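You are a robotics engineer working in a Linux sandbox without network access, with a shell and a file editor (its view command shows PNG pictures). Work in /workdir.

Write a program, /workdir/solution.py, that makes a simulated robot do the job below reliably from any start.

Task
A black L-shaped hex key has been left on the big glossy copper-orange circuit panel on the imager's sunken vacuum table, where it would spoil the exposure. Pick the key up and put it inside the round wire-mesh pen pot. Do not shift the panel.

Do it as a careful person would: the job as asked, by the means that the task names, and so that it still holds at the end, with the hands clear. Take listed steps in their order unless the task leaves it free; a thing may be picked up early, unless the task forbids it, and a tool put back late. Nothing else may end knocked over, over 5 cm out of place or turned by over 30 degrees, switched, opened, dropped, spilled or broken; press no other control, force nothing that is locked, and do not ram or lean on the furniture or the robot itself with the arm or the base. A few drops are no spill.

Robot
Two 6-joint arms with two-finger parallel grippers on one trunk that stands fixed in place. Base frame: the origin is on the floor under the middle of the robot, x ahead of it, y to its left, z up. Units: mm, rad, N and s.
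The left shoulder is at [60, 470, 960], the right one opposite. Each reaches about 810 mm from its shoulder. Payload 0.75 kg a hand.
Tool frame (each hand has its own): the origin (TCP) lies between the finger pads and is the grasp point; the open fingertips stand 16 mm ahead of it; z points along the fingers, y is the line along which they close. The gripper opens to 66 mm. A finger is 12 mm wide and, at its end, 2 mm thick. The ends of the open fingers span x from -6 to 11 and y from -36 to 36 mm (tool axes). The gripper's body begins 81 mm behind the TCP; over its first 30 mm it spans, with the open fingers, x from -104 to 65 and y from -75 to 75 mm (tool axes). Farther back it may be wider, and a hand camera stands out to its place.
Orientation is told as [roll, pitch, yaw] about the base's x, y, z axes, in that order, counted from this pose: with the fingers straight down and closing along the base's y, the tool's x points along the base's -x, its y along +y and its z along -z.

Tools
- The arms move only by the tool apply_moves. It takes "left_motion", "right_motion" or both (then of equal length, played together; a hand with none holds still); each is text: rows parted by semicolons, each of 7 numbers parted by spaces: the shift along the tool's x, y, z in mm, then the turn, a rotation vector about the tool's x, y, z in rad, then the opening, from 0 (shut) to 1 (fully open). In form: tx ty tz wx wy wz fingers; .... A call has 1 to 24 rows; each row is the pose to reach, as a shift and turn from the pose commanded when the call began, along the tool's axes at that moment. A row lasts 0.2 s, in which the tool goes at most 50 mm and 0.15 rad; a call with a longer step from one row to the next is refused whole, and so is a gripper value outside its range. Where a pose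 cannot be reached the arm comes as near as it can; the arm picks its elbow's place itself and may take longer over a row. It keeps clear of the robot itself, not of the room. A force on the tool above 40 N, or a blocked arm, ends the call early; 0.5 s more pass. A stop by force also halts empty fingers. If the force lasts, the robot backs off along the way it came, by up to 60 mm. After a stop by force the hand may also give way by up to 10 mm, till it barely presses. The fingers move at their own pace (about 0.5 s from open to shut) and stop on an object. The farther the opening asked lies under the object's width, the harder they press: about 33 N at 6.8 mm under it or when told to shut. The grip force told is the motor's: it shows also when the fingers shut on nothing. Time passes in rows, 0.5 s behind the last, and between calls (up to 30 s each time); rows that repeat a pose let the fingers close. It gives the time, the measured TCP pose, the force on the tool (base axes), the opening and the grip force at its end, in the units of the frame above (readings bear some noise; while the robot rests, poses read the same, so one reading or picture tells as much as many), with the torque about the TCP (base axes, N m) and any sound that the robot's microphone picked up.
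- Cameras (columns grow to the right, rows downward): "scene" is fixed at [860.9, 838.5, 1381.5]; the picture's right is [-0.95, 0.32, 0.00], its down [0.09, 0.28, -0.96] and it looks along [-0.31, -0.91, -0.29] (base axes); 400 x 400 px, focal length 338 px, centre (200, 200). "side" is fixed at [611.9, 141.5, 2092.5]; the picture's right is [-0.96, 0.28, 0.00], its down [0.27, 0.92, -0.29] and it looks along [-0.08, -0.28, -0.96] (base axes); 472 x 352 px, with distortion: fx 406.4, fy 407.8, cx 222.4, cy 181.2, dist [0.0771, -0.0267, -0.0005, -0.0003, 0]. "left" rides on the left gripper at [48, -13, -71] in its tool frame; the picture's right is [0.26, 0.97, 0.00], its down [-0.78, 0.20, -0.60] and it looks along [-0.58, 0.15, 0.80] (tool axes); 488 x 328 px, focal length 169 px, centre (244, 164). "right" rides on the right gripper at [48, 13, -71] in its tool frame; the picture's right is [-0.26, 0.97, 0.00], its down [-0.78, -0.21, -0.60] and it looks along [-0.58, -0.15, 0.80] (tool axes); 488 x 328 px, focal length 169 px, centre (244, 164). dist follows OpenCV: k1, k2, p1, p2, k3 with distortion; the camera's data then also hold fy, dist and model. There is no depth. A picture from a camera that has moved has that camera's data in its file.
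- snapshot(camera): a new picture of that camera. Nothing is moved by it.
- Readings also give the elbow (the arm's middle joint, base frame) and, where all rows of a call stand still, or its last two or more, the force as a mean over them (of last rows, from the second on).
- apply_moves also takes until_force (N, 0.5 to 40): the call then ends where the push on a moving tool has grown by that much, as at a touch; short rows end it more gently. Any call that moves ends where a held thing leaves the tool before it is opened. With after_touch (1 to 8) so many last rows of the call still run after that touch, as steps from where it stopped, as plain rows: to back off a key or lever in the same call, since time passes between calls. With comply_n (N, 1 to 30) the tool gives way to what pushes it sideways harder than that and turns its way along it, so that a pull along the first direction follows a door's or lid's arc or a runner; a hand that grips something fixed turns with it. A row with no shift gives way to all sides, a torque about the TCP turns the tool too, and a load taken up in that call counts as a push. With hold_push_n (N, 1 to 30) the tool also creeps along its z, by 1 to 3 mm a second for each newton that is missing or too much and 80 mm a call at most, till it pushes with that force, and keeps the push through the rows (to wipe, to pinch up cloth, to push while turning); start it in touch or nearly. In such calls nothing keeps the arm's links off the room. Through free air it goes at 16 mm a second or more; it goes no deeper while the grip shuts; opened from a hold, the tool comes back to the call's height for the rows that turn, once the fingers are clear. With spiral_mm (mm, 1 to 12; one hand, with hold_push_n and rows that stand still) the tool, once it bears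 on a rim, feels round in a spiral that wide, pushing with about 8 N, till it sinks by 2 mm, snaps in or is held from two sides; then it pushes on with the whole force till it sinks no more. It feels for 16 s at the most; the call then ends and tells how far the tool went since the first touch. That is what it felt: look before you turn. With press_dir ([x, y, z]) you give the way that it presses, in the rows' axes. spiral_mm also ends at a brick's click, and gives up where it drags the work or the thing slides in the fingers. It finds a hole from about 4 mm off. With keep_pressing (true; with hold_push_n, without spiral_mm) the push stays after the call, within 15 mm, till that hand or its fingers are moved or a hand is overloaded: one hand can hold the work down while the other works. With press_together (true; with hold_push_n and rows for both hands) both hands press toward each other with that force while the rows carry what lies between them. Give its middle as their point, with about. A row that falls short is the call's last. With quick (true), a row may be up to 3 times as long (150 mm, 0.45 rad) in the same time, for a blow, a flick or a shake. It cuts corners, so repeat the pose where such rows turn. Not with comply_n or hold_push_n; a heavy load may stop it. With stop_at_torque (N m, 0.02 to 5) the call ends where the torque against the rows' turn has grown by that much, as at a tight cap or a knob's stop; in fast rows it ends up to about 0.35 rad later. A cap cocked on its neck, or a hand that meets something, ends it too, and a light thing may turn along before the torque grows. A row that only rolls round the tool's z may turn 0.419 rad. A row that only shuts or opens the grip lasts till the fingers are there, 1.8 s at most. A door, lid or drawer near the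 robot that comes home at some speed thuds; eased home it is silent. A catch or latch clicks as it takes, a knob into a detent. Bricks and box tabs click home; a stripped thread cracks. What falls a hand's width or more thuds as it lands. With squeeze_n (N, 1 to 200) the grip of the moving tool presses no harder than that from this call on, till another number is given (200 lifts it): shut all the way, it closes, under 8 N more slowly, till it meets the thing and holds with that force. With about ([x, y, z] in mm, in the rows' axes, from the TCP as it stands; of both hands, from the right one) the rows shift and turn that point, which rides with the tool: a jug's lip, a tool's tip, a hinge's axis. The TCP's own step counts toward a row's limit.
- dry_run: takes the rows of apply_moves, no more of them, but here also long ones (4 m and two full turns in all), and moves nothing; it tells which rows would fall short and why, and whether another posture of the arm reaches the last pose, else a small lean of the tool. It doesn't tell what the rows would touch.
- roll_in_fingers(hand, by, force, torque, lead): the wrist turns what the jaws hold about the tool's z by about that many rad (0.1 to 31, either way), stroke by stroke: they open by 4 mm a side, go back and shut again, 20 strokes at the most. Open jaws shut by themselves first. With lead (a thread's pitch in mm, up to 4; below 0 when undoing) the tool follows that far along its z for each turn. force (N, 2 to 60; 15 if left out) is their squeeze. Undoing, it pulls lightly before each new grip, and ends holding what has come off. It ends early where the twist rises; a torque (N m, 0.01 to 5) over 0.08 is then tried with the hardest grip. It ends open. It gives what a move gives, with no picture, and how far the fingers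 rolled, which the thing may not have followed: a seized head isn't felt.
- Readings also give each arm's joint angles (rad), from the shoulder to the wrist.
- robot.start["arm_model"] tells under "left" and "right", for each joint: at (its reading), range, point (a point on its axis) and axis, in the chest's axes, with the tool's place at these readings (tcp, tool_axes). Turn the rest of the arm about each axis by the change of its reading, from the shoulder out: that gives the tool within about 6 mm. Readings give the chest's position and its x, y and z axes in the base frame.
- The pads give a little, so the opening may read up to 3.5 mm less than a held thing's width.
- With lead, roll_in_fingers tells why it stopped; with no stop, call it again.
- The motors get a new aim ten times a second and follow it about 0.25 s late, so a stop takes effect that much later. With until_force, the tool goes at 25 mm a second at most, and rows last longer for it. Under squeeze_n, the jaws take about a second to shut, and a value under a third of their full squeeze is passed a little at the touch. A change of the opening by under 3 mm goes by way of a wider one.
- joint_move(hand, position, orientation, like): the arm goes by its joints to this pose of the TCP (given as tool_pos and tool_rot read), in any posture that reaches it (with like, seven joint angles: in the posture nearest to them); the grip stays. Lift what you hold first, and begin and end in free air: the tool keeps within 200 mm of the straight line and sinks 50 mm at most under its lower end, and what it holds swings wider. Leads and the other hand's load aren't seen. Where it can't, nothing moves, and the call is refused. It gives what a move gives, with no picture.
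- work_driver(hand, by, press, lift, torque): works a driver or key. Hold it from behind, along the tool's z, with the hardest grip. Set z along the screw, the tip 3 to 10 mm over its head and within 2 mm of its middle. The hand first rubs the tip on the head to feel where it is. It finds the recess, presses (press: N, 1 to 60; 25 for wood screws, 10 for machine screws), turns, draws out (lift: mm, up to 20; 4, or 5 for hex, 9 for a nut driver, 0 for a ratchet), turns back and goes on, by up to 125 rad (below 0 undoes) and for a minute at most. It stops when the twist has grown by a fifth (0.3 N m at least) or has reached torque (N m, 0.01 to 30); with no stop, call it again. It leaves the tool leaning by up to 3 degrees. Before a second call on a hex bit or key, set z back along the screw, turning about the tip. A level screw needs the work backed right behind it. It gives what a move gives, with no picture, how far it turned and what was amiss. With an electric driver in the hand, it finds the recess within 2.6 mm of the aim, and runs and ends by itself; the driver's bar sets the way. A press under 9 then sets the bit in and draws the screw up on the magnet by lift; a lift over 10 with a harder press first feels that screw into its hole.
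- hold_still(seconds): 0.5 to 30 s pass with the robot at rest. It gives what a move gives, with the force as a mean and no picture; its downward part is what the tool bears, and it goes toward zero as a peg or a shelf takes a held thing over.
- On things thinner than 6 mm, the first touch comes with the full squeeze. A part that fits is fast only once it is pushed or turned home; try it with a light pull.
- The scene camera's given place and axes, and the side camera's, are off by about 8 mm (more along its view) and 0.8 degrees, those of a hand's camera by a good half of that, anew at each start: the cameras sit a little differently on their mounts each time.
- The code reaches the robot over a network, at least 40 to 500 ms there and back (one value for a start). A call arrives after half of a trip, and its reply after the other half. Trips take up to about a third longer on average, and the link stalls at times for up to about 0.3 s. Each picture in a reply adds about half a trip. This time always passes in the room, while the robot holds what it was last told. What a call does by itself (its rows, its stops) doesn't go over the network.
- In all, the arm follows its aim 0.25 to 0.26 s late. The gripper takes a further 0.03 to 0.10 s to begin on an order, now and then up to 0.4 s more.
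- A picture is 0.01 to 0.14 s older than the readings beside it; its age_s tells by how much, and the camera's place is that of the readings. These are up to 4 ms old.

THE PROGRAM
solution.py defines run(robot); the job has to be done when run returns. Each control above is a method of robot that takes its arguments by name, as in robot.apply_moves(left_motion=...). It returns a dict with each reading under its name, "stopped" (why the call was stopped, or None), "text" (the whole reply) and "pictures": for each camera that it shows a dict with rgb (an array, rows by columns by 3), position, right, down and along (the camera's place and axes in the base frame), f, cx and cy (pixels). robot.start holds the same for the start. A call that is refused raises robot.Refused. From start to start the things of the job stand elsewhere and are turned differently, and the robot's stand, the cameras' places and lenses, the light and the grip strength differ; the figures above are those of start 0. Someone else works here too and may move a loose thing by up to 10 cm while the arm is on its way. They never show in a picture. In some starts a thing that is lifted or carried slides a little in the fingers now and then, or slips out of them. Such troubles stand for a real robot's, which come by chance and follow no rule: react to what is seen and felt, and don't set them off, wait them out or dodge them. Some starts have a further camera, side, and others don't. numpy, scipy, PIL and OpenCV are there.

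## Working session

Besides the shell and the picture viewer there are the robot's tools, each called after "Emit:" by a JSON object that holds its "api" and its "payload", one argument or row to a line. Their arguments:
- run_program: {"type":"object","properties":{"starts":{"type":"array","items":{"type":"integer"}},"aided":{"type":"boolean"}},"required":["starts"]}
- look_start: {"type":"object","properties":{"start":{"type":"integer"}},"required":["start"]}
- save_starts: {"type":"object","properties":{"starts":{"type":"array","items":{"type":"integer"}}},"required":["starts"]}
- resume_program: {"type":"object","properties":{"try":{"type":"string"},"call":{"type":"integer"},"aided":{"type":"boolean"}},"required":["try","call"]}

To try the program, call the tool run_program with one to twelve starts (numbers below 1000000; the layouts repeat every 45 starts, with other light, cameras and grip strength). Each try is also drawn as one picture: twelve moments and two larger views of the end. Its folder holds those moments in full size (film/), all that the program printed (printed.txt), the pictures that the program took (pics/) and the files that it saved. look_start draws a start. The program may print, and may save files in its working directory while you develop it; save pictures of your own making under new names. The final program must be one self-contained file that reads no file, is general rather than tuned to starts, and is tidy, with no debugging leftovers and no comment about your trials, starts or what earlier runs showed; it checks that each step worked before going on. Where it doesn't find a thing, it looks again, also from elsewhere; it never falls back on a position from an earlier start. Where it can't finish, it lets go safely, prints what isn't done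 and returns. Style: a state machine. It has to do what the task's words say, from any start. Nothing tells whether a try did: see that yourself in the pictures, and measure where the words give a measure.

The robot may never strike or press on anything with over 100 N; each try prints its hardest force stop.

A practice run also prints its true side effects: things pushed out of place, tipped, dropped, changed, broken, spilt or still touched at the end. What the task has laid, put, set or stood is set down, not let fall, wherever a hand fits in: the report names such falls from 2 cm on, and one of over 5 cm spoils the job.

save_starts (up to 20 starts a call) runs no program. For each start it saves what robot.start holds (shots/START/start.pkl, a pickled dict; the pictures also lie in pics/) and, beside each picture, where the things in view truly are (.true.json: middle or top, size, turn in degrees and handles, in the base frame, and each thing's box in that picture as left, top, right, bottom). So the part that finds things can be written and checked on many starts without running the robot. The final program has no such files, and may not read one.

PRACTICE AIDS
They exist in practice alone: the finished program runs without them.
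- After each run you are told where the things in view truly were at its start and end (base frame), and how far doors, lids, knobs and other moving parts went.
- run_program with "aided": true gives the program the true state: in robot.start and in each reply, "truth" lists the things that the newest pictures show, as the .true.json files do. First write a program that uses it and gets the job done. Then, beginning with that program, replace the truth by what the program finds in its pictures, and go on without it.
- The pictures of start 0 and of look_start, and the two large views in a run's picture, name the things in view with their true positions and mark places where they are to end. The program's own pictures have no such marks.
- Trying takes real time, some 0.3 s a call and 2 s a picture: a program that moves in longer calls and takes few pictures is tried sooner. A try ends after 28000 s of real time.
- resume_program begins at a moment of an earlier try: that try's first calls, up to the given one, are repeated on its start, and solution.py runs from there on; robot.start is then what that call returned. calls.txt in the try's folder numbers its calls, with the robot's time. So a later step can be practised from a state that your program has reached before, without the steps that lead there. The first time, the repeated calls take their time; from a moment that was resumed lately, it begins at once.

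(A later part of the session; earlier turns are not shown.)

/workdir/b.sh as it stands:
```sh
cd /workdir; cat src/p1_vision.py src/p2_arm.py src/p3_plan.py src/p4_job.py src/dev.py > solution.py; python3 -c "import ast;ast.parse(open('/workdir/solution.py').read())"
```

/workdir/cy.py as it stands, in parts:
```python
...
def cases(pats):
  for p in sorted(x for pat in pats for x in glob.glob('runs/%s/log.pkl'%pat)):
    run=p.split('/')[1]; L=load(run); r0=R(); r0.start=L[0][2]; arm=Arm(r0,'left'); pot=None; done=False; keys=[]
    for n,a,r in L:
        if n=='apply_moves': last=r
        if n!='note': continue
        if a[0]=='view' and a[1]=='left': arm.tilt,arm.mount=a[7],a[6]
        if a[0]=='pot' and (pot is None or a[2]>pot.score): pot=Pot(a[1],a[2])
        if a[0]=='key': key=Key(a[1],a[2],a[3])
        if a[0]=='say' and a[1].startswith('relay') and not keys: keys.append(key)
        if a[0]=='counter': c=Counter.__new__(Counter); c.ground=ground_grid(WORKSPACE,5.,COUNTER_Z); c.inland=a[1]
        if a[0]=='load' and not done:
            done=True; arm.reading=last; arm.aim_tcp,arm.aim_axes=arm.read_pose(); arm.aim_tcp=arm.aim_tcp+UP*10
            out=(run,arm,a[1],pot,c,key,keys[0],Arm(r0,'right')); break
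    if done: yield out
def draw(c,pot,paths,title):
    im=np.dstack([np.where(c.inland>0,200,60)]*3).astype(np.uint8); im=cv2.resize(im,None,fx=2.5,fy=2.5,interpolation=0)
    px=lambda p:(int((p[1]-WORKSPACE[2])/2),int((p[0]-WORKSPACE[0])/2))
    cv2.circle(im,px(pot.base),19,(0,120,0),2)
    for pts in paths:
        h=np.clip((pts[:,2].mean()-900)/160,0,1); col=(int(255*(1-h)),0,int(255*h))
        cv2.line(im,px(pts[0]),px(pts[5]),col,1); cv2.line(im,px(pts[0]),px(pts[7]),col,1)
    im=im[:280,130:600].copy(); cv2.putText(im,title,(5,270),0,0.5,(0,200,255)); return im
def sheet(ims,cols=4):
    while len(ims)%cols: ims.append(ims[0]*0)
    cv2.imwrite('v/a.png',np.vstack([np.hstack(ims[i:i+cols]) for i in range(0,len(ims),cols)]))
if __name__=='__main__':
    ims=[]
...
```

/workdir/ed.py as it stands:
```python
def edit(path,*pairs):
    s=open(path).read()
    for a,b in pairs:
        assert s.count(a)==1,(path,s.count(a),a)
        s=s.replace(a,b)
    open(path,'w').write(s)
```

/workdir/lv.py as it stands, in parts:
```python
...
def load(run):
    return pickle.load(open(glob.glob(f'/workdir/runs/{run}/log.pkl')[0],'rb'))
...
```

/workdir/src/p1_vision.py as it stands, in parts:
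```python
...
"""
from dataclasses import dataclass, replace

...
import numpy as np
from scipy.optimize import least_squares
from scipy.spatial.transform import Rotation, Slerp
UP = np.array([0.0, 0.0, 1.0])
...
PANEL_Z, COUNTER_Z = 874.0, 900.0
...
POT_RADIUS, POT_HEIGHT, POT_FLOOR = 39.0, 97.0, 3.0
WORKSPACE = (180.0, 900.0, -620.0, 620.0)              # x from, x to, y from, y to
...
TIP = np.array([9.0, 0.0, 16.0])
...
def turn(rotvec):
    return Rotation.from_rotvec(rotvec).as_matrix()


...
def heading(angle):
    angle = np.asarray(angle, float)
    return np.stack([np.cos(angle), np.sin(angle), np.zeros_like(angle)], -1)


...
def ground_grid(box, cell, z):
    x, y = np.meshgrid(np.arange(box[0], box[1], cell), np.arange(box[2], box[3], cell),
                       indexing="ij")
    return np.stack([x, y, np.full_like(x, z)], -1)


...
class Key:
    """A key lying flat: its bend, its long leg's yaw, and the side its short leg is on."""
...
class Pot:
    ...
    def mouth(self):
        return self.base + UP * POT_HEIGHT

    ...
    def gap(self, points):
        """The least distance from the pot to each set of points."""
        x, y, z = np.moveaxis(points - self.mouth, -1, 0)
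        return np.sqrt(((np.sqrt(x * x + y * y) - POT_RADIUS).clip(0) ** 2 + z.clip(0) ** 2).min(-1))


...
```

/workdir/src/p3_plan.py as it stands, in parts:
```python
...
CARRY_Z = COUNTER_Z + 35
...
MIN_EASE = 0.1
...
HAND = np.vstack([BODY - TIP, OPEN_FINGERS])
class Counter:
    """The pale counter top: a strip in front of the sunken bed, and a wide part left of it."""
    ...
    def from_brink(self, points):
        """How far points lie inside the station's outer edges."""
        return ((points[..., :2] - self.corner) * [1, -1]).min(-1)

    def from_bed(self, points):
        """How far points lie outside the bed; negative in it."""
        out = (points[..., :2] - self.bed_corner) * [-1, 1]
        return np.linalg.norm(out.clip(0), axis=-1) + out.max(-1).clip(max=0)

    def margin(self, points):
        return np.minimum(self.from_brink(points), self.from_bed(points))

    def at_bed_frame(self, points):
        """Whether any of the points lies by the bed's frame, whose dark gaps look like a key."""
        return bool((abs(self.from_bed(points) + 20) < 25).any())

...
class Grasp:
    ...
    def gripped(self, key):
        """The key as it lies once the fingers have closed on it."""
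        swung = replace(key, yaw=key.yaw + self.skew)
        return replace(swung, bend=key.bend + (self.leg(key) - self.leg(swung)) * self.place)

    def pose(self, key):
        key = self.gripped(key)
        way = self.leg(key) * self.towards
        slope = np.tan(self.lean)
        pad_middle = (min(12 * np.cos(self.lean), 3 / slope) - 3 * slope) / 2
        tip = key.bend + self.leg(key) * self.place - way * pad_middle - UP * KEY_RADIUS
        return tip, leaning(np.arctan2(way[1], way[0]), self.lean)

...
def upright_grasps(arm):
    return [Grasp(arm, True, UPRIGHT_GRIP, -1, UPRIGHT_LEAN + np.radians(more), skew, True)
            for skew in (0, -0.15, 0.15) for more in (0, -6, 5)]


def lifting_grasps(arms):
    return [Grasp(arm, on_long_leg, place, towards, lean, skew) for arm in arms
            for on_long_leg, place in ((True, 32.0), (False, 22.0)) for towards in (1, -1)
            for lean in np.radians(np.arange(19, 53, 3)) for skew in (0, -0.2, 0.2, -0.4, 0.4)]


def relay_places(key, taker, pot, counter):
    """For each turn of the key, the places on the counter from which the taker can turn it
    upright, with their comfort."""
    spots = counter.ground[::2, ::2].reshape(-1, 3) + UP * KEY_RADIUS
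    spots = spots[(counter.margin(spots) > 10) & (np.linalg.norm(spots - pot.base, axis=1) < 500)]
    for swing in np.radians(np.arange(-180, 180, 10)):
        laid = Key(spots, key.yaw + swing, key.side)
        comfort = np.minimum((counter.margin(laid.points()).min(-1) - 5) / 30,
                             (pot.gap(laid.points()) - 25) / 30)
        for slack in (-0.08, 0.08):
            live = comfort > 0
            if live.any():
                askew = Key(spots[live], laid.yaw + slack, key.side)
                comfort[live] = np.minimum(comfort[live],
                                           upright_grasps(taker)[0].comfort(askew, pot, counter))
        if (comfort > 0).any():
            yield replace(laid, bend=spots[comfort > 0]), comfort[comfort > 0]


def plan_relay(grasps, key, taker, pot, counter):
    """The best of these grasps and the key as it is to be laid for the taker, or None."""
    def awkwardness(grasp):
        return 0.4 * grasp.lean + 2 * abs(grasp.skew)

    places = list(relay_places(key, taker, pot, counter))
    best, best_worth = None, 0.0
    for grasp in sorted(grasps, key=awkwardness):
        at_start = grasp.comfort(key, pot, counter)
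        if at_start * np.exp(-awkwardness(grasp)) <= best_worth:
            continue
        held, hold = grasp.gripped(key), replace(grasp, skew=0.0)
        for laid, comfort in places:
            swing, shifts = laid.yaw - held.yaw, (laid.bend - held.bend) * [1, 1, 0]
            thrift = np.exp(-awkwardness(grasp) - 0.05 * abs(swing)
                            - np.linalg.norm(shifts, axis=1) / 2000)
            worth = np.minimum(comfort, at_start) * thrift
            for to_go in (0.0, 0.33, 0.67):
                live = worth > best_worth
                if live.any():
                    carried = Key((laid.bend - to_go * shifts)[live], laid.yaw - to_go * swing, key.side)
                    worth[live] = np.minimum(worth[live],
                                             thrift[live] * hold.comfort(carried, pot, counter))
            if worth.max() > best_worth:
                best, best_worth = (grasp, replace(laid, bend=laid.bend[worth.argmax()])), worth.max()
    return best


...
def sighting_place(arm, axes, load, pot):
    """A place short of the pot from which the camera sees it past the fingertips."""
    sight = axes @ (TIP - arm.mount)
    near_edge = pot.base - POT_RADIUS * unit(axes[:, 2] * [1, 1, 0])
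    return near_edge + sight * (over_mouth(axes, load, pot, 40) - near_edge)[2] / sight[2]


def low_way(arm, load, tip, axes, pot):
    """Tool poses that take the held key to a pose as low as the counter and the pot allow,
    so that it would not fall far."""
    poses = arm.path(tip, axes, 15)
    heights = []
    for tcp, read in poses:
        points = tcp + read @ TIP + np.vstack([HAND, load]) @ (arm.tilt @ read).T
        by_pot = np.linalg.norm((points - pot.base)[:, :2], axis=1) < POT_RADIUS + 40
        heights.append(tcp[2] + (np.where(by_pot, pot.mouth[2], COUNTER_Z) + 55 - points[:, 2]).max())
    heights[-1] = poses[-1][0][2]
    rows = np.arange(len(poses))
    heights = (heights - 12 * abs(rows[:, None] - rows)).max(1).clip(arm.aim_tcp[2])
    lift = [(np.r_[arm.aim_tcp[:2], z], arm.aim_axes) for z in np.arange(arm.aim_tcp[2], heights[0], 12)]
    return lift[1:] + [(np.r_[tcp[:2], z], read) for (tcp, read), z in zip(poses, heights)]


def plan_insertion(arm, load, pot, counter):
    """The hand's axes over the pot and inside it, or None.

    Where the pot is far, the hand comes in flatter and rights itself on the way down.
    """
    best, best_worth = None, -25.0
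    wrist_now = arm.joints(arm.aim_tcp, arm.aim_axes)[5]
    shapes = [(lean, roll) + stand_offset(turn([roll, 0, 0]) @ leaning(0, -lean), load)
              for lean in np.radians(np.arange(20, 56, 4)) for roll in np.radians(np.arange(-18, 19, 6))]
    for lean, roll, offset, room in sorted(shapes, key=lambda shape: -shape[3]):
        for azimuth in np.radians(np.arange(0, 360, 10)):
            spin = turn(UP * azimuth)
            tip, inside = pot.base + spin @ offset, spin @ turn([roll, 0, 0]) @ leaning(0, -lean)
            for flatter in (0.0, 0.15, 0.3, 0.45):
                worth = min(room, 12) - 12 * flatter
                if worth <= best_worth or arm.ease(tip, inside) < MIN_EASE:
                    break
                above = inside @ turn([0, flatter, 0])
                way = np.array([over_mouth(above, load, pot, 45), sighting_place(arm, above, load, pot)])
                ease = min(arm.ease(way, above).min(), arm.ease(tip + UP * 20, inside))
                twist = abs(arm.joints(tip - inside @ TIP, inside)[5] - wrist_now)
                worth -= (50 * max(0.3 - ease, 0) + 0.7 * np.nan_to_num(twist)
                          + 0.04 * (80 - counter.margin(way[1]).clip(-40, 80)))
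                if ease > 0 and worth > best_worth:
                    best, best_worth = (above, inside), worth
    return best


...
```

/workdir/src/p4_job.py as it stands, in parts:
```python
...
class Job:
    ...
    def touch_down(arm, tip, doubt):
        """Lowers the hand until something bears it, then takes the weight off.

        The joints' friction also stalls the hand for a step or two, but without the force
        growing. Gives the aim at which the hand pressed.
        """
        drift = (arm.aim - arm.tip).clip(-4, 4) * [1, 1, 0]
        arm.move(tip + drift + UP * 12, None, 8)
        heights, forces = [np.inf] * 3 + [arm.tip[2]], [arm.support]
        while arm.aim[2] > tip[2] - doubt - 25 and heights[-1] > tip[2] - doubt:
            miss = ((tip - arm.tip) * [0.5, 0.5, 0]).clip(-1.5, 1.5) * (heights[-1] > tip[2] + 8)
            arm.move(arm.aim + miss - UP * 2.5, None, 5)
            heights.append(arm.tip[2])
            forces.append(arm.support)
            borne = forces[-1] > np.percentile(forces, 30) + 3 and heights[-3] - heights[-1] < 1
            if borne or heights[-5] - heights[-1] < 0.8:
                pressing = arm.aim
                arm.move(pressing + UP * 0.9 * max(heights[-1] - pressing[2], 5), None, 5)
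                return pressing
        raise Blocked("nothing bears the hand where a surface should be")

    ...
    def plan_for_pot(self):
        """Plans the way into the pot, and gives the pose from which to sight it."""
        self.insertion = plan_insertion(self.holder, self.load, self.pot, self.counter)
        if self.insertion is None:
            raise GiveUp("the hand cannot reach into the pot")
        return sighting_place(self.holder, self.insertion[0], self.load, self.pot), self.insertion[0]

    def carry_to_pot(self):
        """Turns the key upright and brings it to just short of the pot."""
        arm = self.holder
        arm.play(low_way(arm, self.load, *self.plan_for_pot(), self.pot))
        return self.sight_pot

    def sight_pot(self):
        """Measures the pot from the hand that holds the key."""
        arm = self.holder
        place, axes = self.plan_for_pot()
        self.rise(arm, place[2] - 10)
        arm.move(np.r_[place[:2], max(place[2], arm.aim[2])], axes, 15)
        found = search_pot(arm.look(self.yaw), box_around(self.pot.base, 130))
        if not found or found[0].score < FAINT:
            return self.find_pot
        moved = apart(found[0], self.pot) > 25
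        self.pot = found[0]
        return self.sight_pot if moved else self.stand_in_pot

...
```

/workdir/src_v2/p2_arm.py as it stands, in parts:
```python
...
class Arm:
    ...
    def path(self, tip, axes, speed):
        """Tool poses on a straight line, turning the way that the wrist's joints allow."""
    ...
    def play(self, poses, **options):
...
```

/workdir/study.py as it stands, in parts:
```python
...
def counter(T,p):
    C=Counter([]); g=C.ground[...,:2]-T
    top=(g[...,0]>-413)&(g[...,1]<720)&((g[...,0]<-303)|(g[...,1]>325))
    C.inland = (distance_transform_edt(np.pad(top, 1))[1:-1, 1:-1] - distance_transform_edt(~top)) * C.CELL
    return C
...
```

```bash
cd /workdir && cat > e_.py <<'E'
s=open('src/p3_plan.py').read()
a=s.index('def low_way('); b=s.index('def plan_insertion')
s=s[:a]+'''def low_way(arm, load, tip, axes, pot, counter):
    """Tool poses that take the held key to a pose, low and clear of the counter's edges,
    so that it would neither fall far nor off the counter."""
    tcps, reads = (np.array(part) for part in zip(*arm.path(tip, axes, 15)))
    rows = np.arange(len(tcps))
    points = (tcps + reads @ TIP)[:, None] + np.vstack([HAND, load]) @ (arm.tilt @ reads).transpose(0, 2, 1)
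    middles = points[:, len(HAND):].mean(1)
    leeway = 10 * np.minimum(rows + 1, rows[::-1])[:, None]
    aside = gaussian_filter1d(counter.inland(middles) - middles, 2, 0).clip(-leeway, leeway)
    by_pot = np.linalg.norm((points + aside[:, None] - pot.base)[..., :2], axis=-1) < POT_RADIUS + 40
    heights = tcps[:, 2] + (np.where(by_pot, pot.mouth[2] + 55, COUNTER_Z + 40) - points[..., 2]).max(1)
    heights[-1] = tcps[-1, 2]
    heights = (heights - 12 * abs(rows[:, None] - rows)).max(1).clip(arm.aim_tcp[2])
    lift = [(np.r_[arm.aim_tcp[:2], z], arm.aim_axes) for z in np.arange(arm.aim_tcp[2], heights[0], 12)]
    return lift[1:] + list(zip(np.c_[(tcps + aside)[:, :2], heights], reads))


def turning_way(arm, load, tip, axes, pot, counter):
    """A low way that turns the key upright and gets as near to a pose as the pot lets it.

    It is empty where there is no room for that.
    """
    def bearing(point):
        return np.arctan2(*(point - arm.shoulder)[1::-1])

    for share in np.linspace(0.8, 0.0, 5):
        middle = counter.inland(arm.aim + share * (tip - arm.aim))
        for swing in np.array([1.0, 0.5, 1.5, 0.0]) * (bearing(middle) - bearing(tip)):
            upright = turn(UP * swing) @ axes
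            key = load @ upright.T
            place = np.r_[(middle - key.mean(0))[:2], COUNTER_Z + 40 - key[:, 2].min()]
            if arm.ease(place, upright) < MIN_EASE:
                continue
            way = low_way(arm, load, place, upright, pot, counter)
            tips = np.array([tcp + read @ TIP for tcp, read in way])
            ease = min(arm.ease(spot, arm.tilt @ read) for spot, (_, read) in zip(tips, way))
            if ease > 0.03 and tips[:, 2].max() < place[2] + 15 and pot.gap(place + HAND @ upright.T) > 45:
                return way
    return []


'''+s[b:]
open('src/p3_plan.py','w').write(s)
from ed import edit
edit('src/p1_vision.py',('from scipy.optimize','from scipy.ndimage import gaussian_filter1d\nfrom scipy.optimize'))
edit('src/p3_plan.py',('''    def at_bed_frame(self''','''    def inland(self, points):
        """The points, moved to the strip's middle line, or well onto the wide part."""
        middle = (self.corner[0] + self.bed_corner[0]) / 2 + 5
        beyond = (points[..., 1] - self.bed_corner[1]).clip(0)
        x = points[..., 0].clip(middle + np.minimum(beyond / 2, 30), middle + 2 * beyond)
        return np.stack([x, points[..., 1], points[..., 2]], -1)

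    def at_bed_frame(self'''),
('''        comfort = np.minimum((counter.margin(laid.points()).min(-1) - 5) / 30,
                             (pot.gap(laid.points()) - 25) / 30)
''','''        points = laid.points()
        comfort = np.min([(counter.from_brink(points).min(-1) - 5) / 45,
                          counter.from_bed(points).min(-1) / 22, (pot.gap(points) - 25) / 60], axis=0)
'''),
('''            thrift = np.exp(-awkwardness(grasp) - 0.05 * abs(swing)
                            - np.linalg.norm(shifts, axis=1) / 2000)
            worth = np.minimum(comfort, at_start) * thrift
''','''            merit = comfort * np.exp(-awkwardness(grasp) - 0.05 * abs(swing)
                                     - np.linalg.norm(shifts, axis=1) / 2000)
            worth = merit * at_start
'''),
('''                    worth[live] = np.minimum(worth[live],
                                             thrift[live] * hold.comfort(carried, pot, counter))
''','''                    worth[live] = np.minimum(worth[live], merit[live] * hold.comfort(carried, pot, counter))
'''))
edit('src/p4_job.py',('''        arm.play(low_way(arm, self.load, *self.plan_for_pot(), self.pot))
''','''        place, axes = self.plan_for_pot()
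        for way in (turning_way, low_way):
            arm.play(way(arm, self.load, place, axes, self.pot, self.counter))
'''))
edit('cy.py',("if a[0]=='counter': c=Counter.__new__(Counter); c.ground=ground_grid(WORKSPACE,5.,COUNTER_Z); c.inland=a[1]",
"if a[0] in('counter','corners'): c=Counter.__new__(Counter); c.ground=ground_grid(WORKSPACE,5.,COUNTER_Z); c.corner,c.bed_corner=a[1:] if a[0]=='corners' else pickle.load(open('corners.pkl','rb'))[run]"),
("np.where(c.inland>0,200,60)","np.where(c.margin(c.ground)>0,200,60)"))
s=open('cy.py').read(); s=s[:s.index("if __name__")]+'''def route(arm,g,key,pot,c):
    tip,axes=g.pose(key); load_=(g.gripped(key).points()-tip)@axes
    arm.aim_axes=arm.tilt.T@axes; arm.aim_tcp=np.r_[tip[:2],CARRY_Z+10]-arm.aim_axes@TIP
    ins=plan_insertion(arm,load_,pot,c)
    if ins is None: return None
    above,inside=ins; S=sighting_place(arm,above,load_,pot)
    w1=turning_way(arm,load_,S,above,pot,c)
    if w1: arm.aim_tcp,arm.aim_axes=w1[-1]
    w2=low_way(arm,load_,S,above,pot,c); W=w1+w2
    step=max(np.linalg.norm(a[0]-b[0]) for a,b in zip(W[:-1],W[1:])); ease=min(arm.ease(t+m@TIP,arm.tilt@m) for t,m in W)
    return load_,w1,w2,step,ease
if __name__=='__main__':
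    import time; ims=[]
    for run,arm,load_,pot,c,key,k0,right in cases(sys.argv[1:]):
        t0=time.time(); k0.level=PANEL_Z; g0,laid=plan_relay(lifting_grasps([arm,right]),k0,arm,pot,c); t1=time.time()
        g=upright_grasps(arm)[0]; load_,w1,w2,step,ease=route(arm,g,laid,pot,c)
        ims.append(draw(c,pot,[k0.points(),laid.points()]+[t+m@TIP+load_@(arm.tilt@m).T for t,m in (w1+w2)[::2]],run[9:]+' %d+%d st%.0f e%.2f c%.2f,%.2f %.1f,%.1fs'%(len(w1),len(w2),step,ease,g0.comfort(k0,pot,c),g.comfort(laid,pot,c),t1-t0,time.time()-t1)))
    sheet(ims[:20])
'''
open('cy.py','w').write(s)
E
python3 e_.py && OMP_NUM_THREADS=1 timeout 500 python3 cy.py '012*' '013*'
```

```text
(no output)
```

View /workdir/v/a.png

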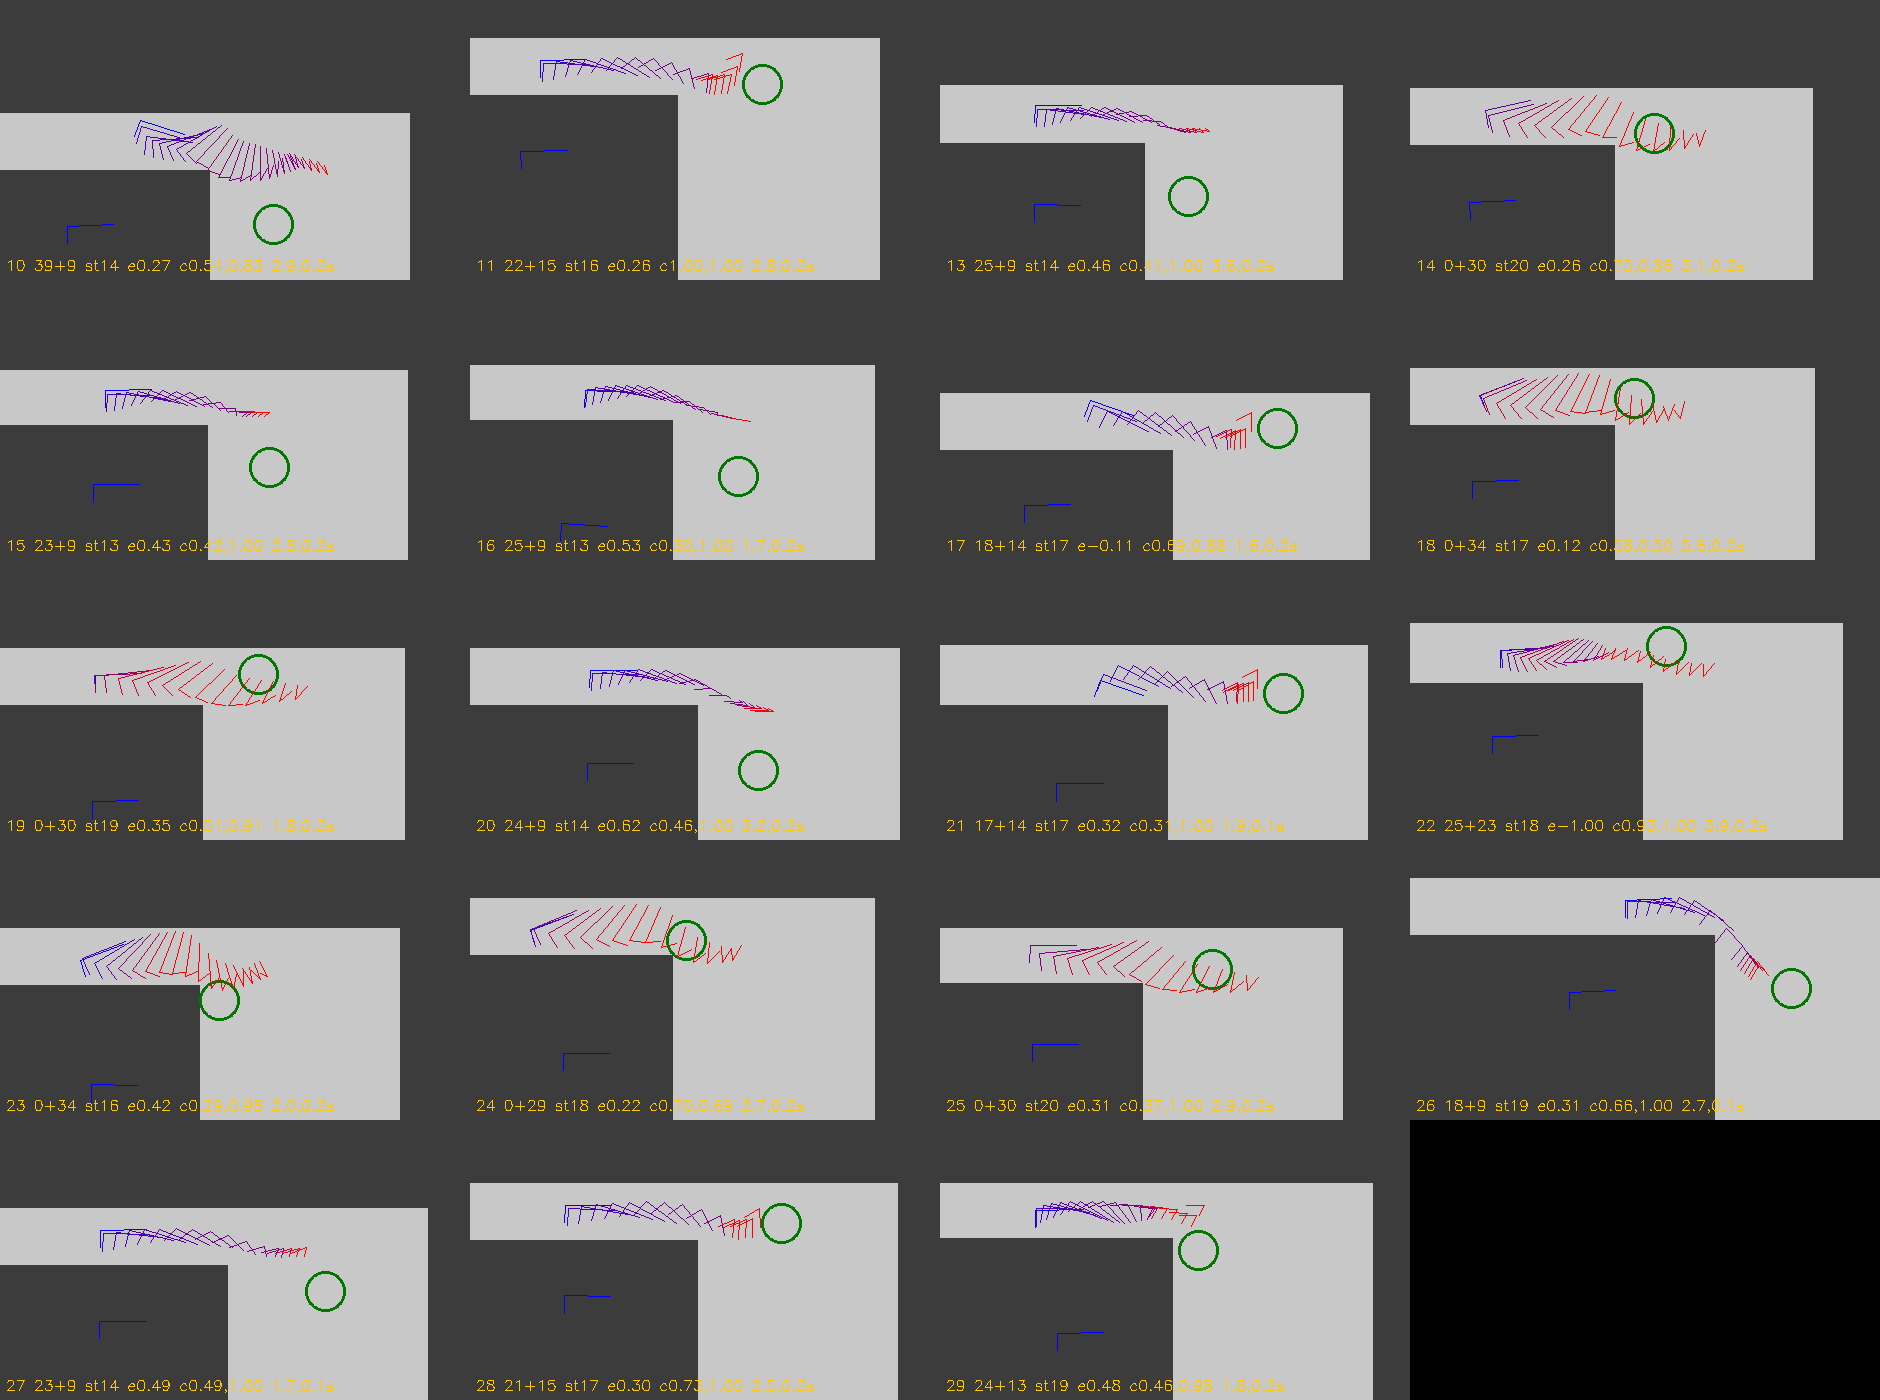

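```bash
cd /workdir && cat > e_.py <<'E'
s=open('src/p3_plan.py').read()
a=s.index('def turning_way('); b=s.index('def plan_insertion')
s=s[:a]+'''def carrying_way(arm, load, tip, axes, pot, counter):
    """A low way to a pose by the pot. Where there is room, the key turns upright before it rises."""
    def bearing(point):
        return np.arctan2(*(point - arm.shoulder)[1::-1])

    for share in np.linspace(0.8, 0.0, 5):
        middle = counter.inland(arm.aim + share * (tip - arm.aim))
        for swing in np.array([1.0, 0.5, 1.5, 0.0]) * (bearing(middle) - bearing(tip)):
            upright = turn(UP * swing) @ axes
            key = load @ upright.T
            place = np.r_[(middle - key.mean(0))[:2], COUNTER_Z + 40 - key[:, 2].min()]
            if arm.ease(place, upright) < MIN_EASE or pot.gap(place + HAND @ upright.T) < 45:
                continue
            turning, turned = low_way(arm, load, place, upright, pot, counter), copy(arm)
            turned.aim_tcp, turned.aim_axes = turning[-1]
            way = turning + low_way(turned, load, tip, axes, pot, counter)
            if (all((tcp + read @ TIP)[2] < place[2] + 15 for tcp, read in turning)
                    and all(arm.ease(tcp + read @ TIP, arm.tilt @ read) > 0 for tcp, read in way)):
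                return way
    return low_way(arm, load, tip, axes, pot, counter)


'''+s[b:]
open('src/p3_plan.py','w').write(s)
from ed import edit
edit('src/p1_vision.py',('from dataclasses','from copy import copy\nfrom dataclasses'))
edit('src/p4_job.py',('''        place, axes = self.plan_for_pot()
        for way in (turning_way, low_way):
            arm.play(way(arm, self.load, place, axes, self.pot, self.counter))
''','''        arm.play(carrying_way(arm, self.load, *self.plan_for_pot(), self.pot, self.counter))
'''))
edit('cy.py',('''    w1=turning_way(arm,load_,S,above,pot,c)
    if w1: arm.aim_tcp,arm.aim_axes=w1[-1]
    w2=low_way(arm,load_,S,above,pot,c); W=w1+w2
''','''    w1=[]; W=w2=carrying_way(arm,load_,S,above,pot,c)
'''),
("        ims.append(","        print(run[9:],'%.2f %.0f'%(ease,step),' '.join('%.0f'%((t+m@TIP+load_@(arm.tilt@m).T)[:,2].mean()-900) for t,m in w2[::3]),'| gap',min(pot.gap(t+m@TIP+np.vstack([HAND,load_])@(arm.tilt@m).T) for t,m in w2).round())\n        ims.append("))
E
python3 e_.py && OMP_NUM_THREADS=1 timeout 500 python3 cy.py '010*' '012*' '013*'
```

```text
2 0.26 20 60 96 118 129 124 153 184 188 190 190 167 | gap 55.0
3 0.37 17 48 60 92 124 155 186 191 193 194 174 179 | gap 55.0
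4 0.41 14 47 47 54 61 67 71 74 75 82 118 154 | gap 74.0
5 0.54 17 48 48 55 62 82 100 80 83 83 82 80 116 147 184 184 167 | gap 55.0
6 0.31 16 48 47 54 60 66 71 74 74 77 110 146 | gap 53.0
7 0.24 14 48 47 52 58 64 70 76 80 83 85 84 82 80 109 145 180 | gap 57.0
8 0.40 18 48 48 55 63 70 76 80 83 83 82 78 77 77 85 121 157 | gap 58.0
9 0.36 19 47 47 54 61 67 71 74 76 93 129 165 | gap 53.0
10 0.27 14 48 46 52 57 68 85 83 78 82 84 84 84 81 83 119 155 | gap 52.0
11 0.26 16 47 48 55 61 66 69 73 78 114 146 182 186 178 | gap 53.0
13 0.46 14 47 47 54 61 67 72 75 75 78 105 141 177 | gap 89.0
14 0.26 20 60 85 116 123 142 173 186 189 190 177 | gap 55.0
15 0.43 13 47 48 55 62 68 72 74 76 91 127 163 | gap 73.0
16 0.53 13 47 47 54 61 67 71 74 75 78 104 140 176 | gap 73.0
17 -0.07 20 47 48 55 76 107 139 174 | gap 58.0
18 0.12 17 60 96 124 123 119 150 181 185 187 187 174 171 | gap 53.0
19 0.35 19 60 94 127 136 134 153 183 196 197 185 | gap 55.0
20 0.62 14 47 48 55 62 68 73 75 75 80 116 152 | gap 84.0
21 0.32 17 46 50 58 64 70 86 102 138 172 184 179 | gap 45.0
22 0.36 19 60 85 117 124 124 154 185 188 188 163 | gap 55.0
23 0.42 16 48 53 86 118 149 180 193 197 198 190 160 180 | gap 55.0
24 0.22 18 60 92 122 122 152 183 187 190 190 165 | gap 55.0
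25 0.31 20 60 89 121 128 119 149 180 192 193 186 | gap 55.0
26 0.31 19 47 46 53 60 67 74 82 118 154 | gap 53.0
27 0.49 14 47 47 54 61 67 71 73 76 95 131 167 | gap 64.0
28 0.30 17 47 47 54 60 66 69 75 90 126 157 181 184 | gap 49.0
29 0.48 19 48 47 53 60 65 70 73 74 89 122 158 184 174 | gap 61.0
```

```bash
cd /workdir && cat > e_.py <<'E'
from ed import edit
edit('src/p3_plan.py',("arm.tilt @ read) > 0 for tcp","arm.tilt @ read) > -0.1 for tcp"),("pot.mouth[2] + 55, COUNTER_Z + 40","pot.mouth[2] + 48, COUNTER_Z + 40"))
edit('src/p4_job.py',('''        heights, forces = [np.inf] * 3 + [arm.tip[2]], [arm.support]
''','''        heights, free = [np.inf] * 3 + [arm.tip[2]], []
'''),('''            forces.append(arm.support)
            borne = forces[-1] > np.percentile(forces, 30) + 3 and heights[-3] - heights[-1] < 1
''','''            if heights[-2] - heights[-1] > 1.5:
                free.append(arm.support)
            borne = free and arm.support > np.median(free) + 2.7 and heights[-3] - heights[-1] < 1
'''))
E
python3 e_.py && bash b.sh && cat > mc.py <<'E'
from cy import *
rng=np.random.default_rng(1); out=[]
for run,arm,load_,pot,c,key,k0,right in cases(['010*','012*','013*']):
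    L=load(run); k=[x for x in L[0][2]['truth'] if 'hex' in x['name']] or [x for n,a,r in L for x in r.get('truth') or [] if 'hex' in x['name']]
    c0=np.array(k[0]['centre']); d0=np.linalg.norm((c0-right.shoulder)[:2])
    if d0<670: out+=[(d0,1)]*12; continue
    G=lifting_grasps([right]); row=[]
    for a in np.arange(12)*np.pi/6:
        m=c0+heading(a)*rng.uniform(50,100); yaw=np.radians(90+rng.uniform(-25,25)); kk=Key(np.zeros(3),yaw,-1); kk.bend=m-kk.long_way*45-kk.short_way*16
        b=max(g.comfort(kk,pot,c) for g in G); out.append((np.linalg.norm((m-right.shoulder)[:2]),b))
        if b<0.1: row.append('%.0f:%.2f'%out[-1])
    print(run,c0[:2],round(d0),*row)
o=np.array(out); print((o[:,1]<=0).mean(),(o[:,1]<0.1).mean())
E
OMP_NUM_THREADS=1 timeout 500 python3 mc.py
```

```text
010_start2 [ 645. -130.] 677 743:-0.02
010_start3 [ 662. -130.] 692 778:-1.00 769:-0.28
010_start7 [ 647. -118.] 685 769:-1.00
010_start8 [610. -80.] 674 751:0.07
012_start16 [ 680. -130.] 707 756:-0.09 776:-1.00 779:-1.00
012_start19 [ 675. -130.] 703 773:-1.00 789:-1.00 766:-0.10
013_start21 [645. -80.] 703 767:-1.00 768:-1.00 772:-0.78 762:-0.02
013_start23 [ 685. -130.] 711 765:-1.00 799:-1.00 783:-1.00 763:-0.73
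013_start29 [622. -80.] 684
0.05555555555555555 0.05864197530864197
```

Emit:
{"api": "run_program", "payload": {
  "starts": [23,15,6,17,25,26,20,1],
  "aided": true
}}

```text
start 23: the program ran to its end; ended at 230 s after 170 calls; force stops 0; side effects: none; picture: runs/020_start23/film.png
truly, at the start (base frame, mm): large hex key middle [685.0, -130.0, 877.0], turned -90.0 degrees; pen pot middle [506.0, 82.0, 950.0], turned 144.0 degrees; circuit panel middle [829.0, -260.0, 873.0], turned -90.0 degrees; cordless mouse middle [448.0, -770.0, 920.0], turned -96.0 degrees; hard mouse mat middle [455.0, -797.0, 901.0], turned -89.0 degrees; vacuum switch middle [350.0, -720.0, 801.0], turned to 0.0 degrees (shut 0.0, open 90.0); imager start button middle [353.0, -820.0, 800.0], slid to -0.0 (shut 0.0, open 4.0)
truly, at the end (base frame, mm): large hex key middle [575.0, 67.0, 904.0], turned -174.0 degrees; pen pot middle [488.0, 108.0, 949.0], turned 141.0 degrees; circuit panel middle [829.0, -260.0, 873.0], turned -90.0 degrees; cordless mouse middle [448.0, -770.0, 920.0], turned -96.0 degrees; hard mouse mat middle [455.0, -797.0, 901.0], turned -89.0 degrees
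truly, parts that move: vacuum switch turns from 0 (shut) to 90 (open) degrees: 0 at the start, 0 to 0 on the way, 0 at the end; imager start button slides from 0 (shut) to 4 (open) mm: -0 at the start, -0 to -0 on the way, -0 at the end; vacuum table slides from 0 (shut) to 760 (open) mm: 0 at the start, 0 to 0 on the way, 0 at the end
Not done: the hex key is not in the pen pot; no hand can take the key where it lies.

start 15: the program ran to its end; ended at 178 s after 135 calls; force stops 0; side effects: none; picture: runs/020_start15/film.png
truly, at the start (base frame, mm): large hex key middle [603.0, -130.0, 878.0], turned -91.0 degrees; pen pot middle [552.0, 178.0, 949.0], turned -103.0 degrees; circuit panel middle [745.0, -260.0, 874.0], turned -90.0 degrees; cordless mouse middle [448.0, -770.0, 920.0], turned -96.0 degrees; vacuum switch middle [350.0, -720.0, 801.0], turned to 0.0 degrees (shut 0.0, open 90.0); hard mouse mat middle [456.0, -797.0, 901.0], turned -89.0 degrees
truly, at the end (base frame, mm): large hex key middle [564.0, 170.0, 952.0], turned -120.0 degrees; pen pot middle [552.0, 178.0, 949.0], turned -103.0 degrees; circuit panel middle [745.0, -260.0, 874.0], turned -90.0 degrees; cordless mouse middle [448.0, -770.0, 920.0], turned -96.0 degrees
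truly, parts that move: vacuum switch turns from 0 (shut) to 90 (open) degrees: 0 at the start, 0 to 0 on the way, 0 at the end; vacuum table slides from 0 (shut) to 760 (open) mm: 0 at the start, 0 to 0 on the way, 0 at the end
The hex key stands in the pen pot.

start 6: the program ran to its end; ended at 500 s after 424 calls; force stops 0; side effects: none; picture: runs/020_start6/film.png
truly, at the start (base frame, mm): large hex key middle [547.0, -199.0, 878.0], turned -90.0 degrees; pen pot middle [472.0, 134.0, 949.0], turned 71.0 degrees; circuit panel middle [691.0, -329.0, 874.0], turned -90.0 degrees
truly, at the end (base frame, mm): large hex key middle [593.0, -230.0, 894.0], turned -110.0 degrees; pen pot middle [472.0, 134.0, 949.0], turned 71.0 degrees; circuit panel middle [692.0, -327.0, 874.0], turned -90.0 degrees; cordless mouse middle [398.0, -770.0, 920.0], turned -96.0 degrees; hard mouse mat middle [405.0, -797.0, 901.0], turned -89.0 degrees; vacuum switch middle [300.0, -720.0, 801.0], turned to 0.0 degrees (shut 0.0, open 90.0)
truly, parts that move: vacuum switch turns from 0 (shut) to 90 (open) degrees: 0 at the start, 0 to 0 on the way, 0 at the end; vacuum table slides from 0 (shut) to 760 (open) mm: 0 at the start, 0 to 0 on the way, 0 at the end
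Not done: the hex key is not in the pen pot; too many moves went wrong.

start 17: the program ran to its end; ended at 238 s after 150 calls; force stops 0; side effects: none; picture: runs/020_start17/film.png
truly, at the start (base frame, mm): large hex key middle [647.0, -147.0, 878.0], turned -90.0 degrees; pen pot middle [478.0, 312.0, 949.0], turned -166.0 degrees; circuit panel middle [791.0, -277.0, 874.0], turned -90.0 degrees; cordless mouse middle [498.0, -720.0, 920.0], turned -96.0 degrees; vacuum switch middle [400.0, -670.0, 801.0], turned to 0.0 degrees (shut 0.0, open 90.0); hard mouse mat middle [506.0, -747.0, 901.0], turned -89.0 degrees
truly, at the end (base frame, mm): large hex key middle [477.0, 303.0, 945.0], turned -160.0 degrees; pen pot middle [472.0, 306.0, 949.0], turned -166.0 degrees; circuit panel middle [791.0, -277.0, 874.0], turned -90.0 degrees; cordless mouse middle [498.0, -720.0, 920.0], turned -96.0 degrees; vacuum switch middle [400.0, -670.0, 801.0], turned to 0.0 degrees (shut 0.0, open 90.0); hard mouse mat middle [506.0, -747.0, 901.0], turned -89.0 degrees
truly, parts that move: vacuum switch turns from 0 (shut) to 90 (open) degrees: 0 at the start, 0 to 0 on the way, 0 at the end; panel cleaner switch turns from 0 (shut) to 60 (open) degrees: 0 at the start, 0 to 0 on the way, 0 at the end; vacuum table slides from 0 (shut) to 760 (open) mm: 0 at the start, 0 to 0 on the way, 0 at the end
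The hex key stands in the pen pot.

start 25: the program ran to its end; ended at 223 s after 160 calls; force stops 0; side effects: none; picture: runs/020_start25/film.png
truly, at the start (base frame, mm): large hex key middle [602.0, -130.0, 878.0], turned -90.0 degrees; pen pot middle [444.0, 184.0, 949.0], turned -112.0 degrees; circuit panel middle [746.0, -260.0, 874.0], turned -90.0 degrees; cordless mouse middle [448.0, -770.0, 920.0], turned -96.0 degrees; vacuum switch middle [350.0, -720.0, 801.0], turned to 0.0 degrees (shut 0.0, open 90.0); hard mouse mat middle [456.0, -797.0, 901.0], turned -89.0 degrees
truly, at the end (base frame, mm): large hex key middle [433.0, 174.0, 951.0], turned 47.0 degrees; pen pot middle [444.0, 185.0, 949.0], turned -111.0 degrees; circuit panel middle [746.0, -260.0, 874.0], turned -90.0 degrees; cordless mouse middle [448.0, -770.0, 920.0], turned -96.0 degrees
truly, parts that move: vacuum switch turns from 0 (shut) to 90 (open) degrees: 0 at the start, 0 to 0 on the way, 0 at the end; vacuum table slides from 0 (shut) to 760 (open) mm: 0 at the start, 0 to 0 on the way, -0 at the end
The hex key stands in the pen pot.

start 26: the program ran to its end; ended at 267 s after 205 calls; force stops 0; side effects: none; picture: runs/020_start26/film.png
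truly, at the start (base frame, mm): large hex key middle [497.0, 5.0, 878.0], turned -90.0 degrees; pen pot middle [479.0, 403.0, 949.0], turned 111.0 degrees; circuit panel middle [641.0, -125.0, 874.0], turned -90.0 degrees; cordless mouse middle [348.0, -570.0, 920.0], turned -96.0 degrees; hard mouse mat middle [356.0, -597.0, 901.0], turned -89.0 degrees; vacuum switch middle [250.0, -520.0, 801.0], turned to 0.0 degrees (shut 0.0, open 90.0)
truly, at the end (base frame, mm): large hex key middle [502.0, 406.0, 952.0], turned -148.0 degrees; pen pot middle [477.0, 401.0, 949.0], turned 113.0 degrees; circuit panel middle [641.0, -125.0, 874.0], turned -90.0 degrees; cordless mouse middle [348.0, -570.0, 920.0], turned -96.0 degrees; hard mouse mat middle [356.0, -597.0, 901.0], turned -89.0 degrees; vacuum switch middle [250.0, -520.0, 801.0], turned to 0.0 degrees (shut 0.0, open 90.0)
truly, parts that move: vacuum switch turns from 0 (shut) to 90 (open) degrees: 0 at the start, 0 to 0 on the way, 0 at the end; vacuum table slides from 0 (shut) to 760 (open) mm: 0 at the start, 0 to 0 on the way, 0 at the end
The hex key stands in the pen pot.

start 20: the program ran to its end; ended at 200 s after 142 calls; force stops 0; side effects: none; picture: runs/020_start20/film.png
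truly, at the start (base frame, mm): large hex key middle [601.0, -80.0, 878.0], turned -90.0 degrees; pen pot middle [602.0, 217.0, 949.0], turned -65.0 degrees; circuit panel middle [745.0, -210.0, 874.0], turned -90.0 degrees; cordless mouse middle [448.0, -720.0, 920.0], turned -96.0 degrees; hard mouse mat middle [456.0, -747.0, 901.0], turned -89.0 degrees; vacuum switch middle [350.0, -670.0, 801.0], turned to 0.0 degrees (shut 0.0, open 90.0)
truly, at the end (base frame, mm): large hex key middle [623.0, 210.0, 952.0], turned 180.0 degrees; pen pot middle [602.0, 217.0, 949.0], turned -65.0 degrees; circuit panel middle [745.0, -210.0, 874.0], turned -90.0 degrees; cordless mouse middle [448.0, -720.0, 920.0], turned -96.0 degrees; hard mouse mat middle [456.0, -747.0, 901.0], turned -89.0 degrees; vacuum switch middle [350.0, -670.0, 801.0], turned to 0.0 degrees (shut 0.0, open 90.0)
truly, parts that move: vacuum switch turns from 0 (shut) to 90 (open) degrees: 0 at the start, 0 to 0 on the way, 0 at the end; vacuum table slides from 0 (shut) to 760 (open) mm: 0 at the start, 0 to 0 on the way, -0 at the end
The hex key stands in the pen pot.

start 1: the program ran to its end; ended at 221 s after 144 calls; force stops 0; side effects: none; picture: runs/020_start1/film.png
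truly, at the start (base frame, mm): large hex key middle [582.0, -130.0, 877.0], turned -90.0 degrees; pen pot middle [440.0, 212.0, 949.0], turned -36.0 degrees; circuit panel middle [726.0, -260.0, 873.0], turned -90.0 degrees; cordless mouse middle [348.0, -770.0, 920.0], turned -96.0 degrees; hard mouse mat middle [356.0, -797.0, 901.0], turned -89.0 degrees; vacuum switch middle [250.0, -720.0, 801.0], turned to 0.0 degrees (shut 0.0, open 90.0)
truly, at the end (base frame, mm): large hex key middle [440.0, 207.0, 945.0], turned -154.0 degrees; pen pot middle [435.0, 210.0, 949.0], turned -41.0 degrees; circuit panel middle [726.0, -260.0, 873.0], turned -90.0 degrees; cordless mouse middle [348.0, -770.0, 920.0], turned -96.0 degrees; hard mouse mat middle [356.0, -797.0, 901.0], turned -89.0 degrees
truly, parts that move: vacuum switch turns from 0 (shut) to 90 (open) degrees: 0 at the start, 0 to 0 on the way, 0 at the end; vacuum table slides from 0 (shut) to 760 (open) mm: 0 at the start, 0 to 0 on the way, 0 at the end
The hex key stands in the pen pot.
```

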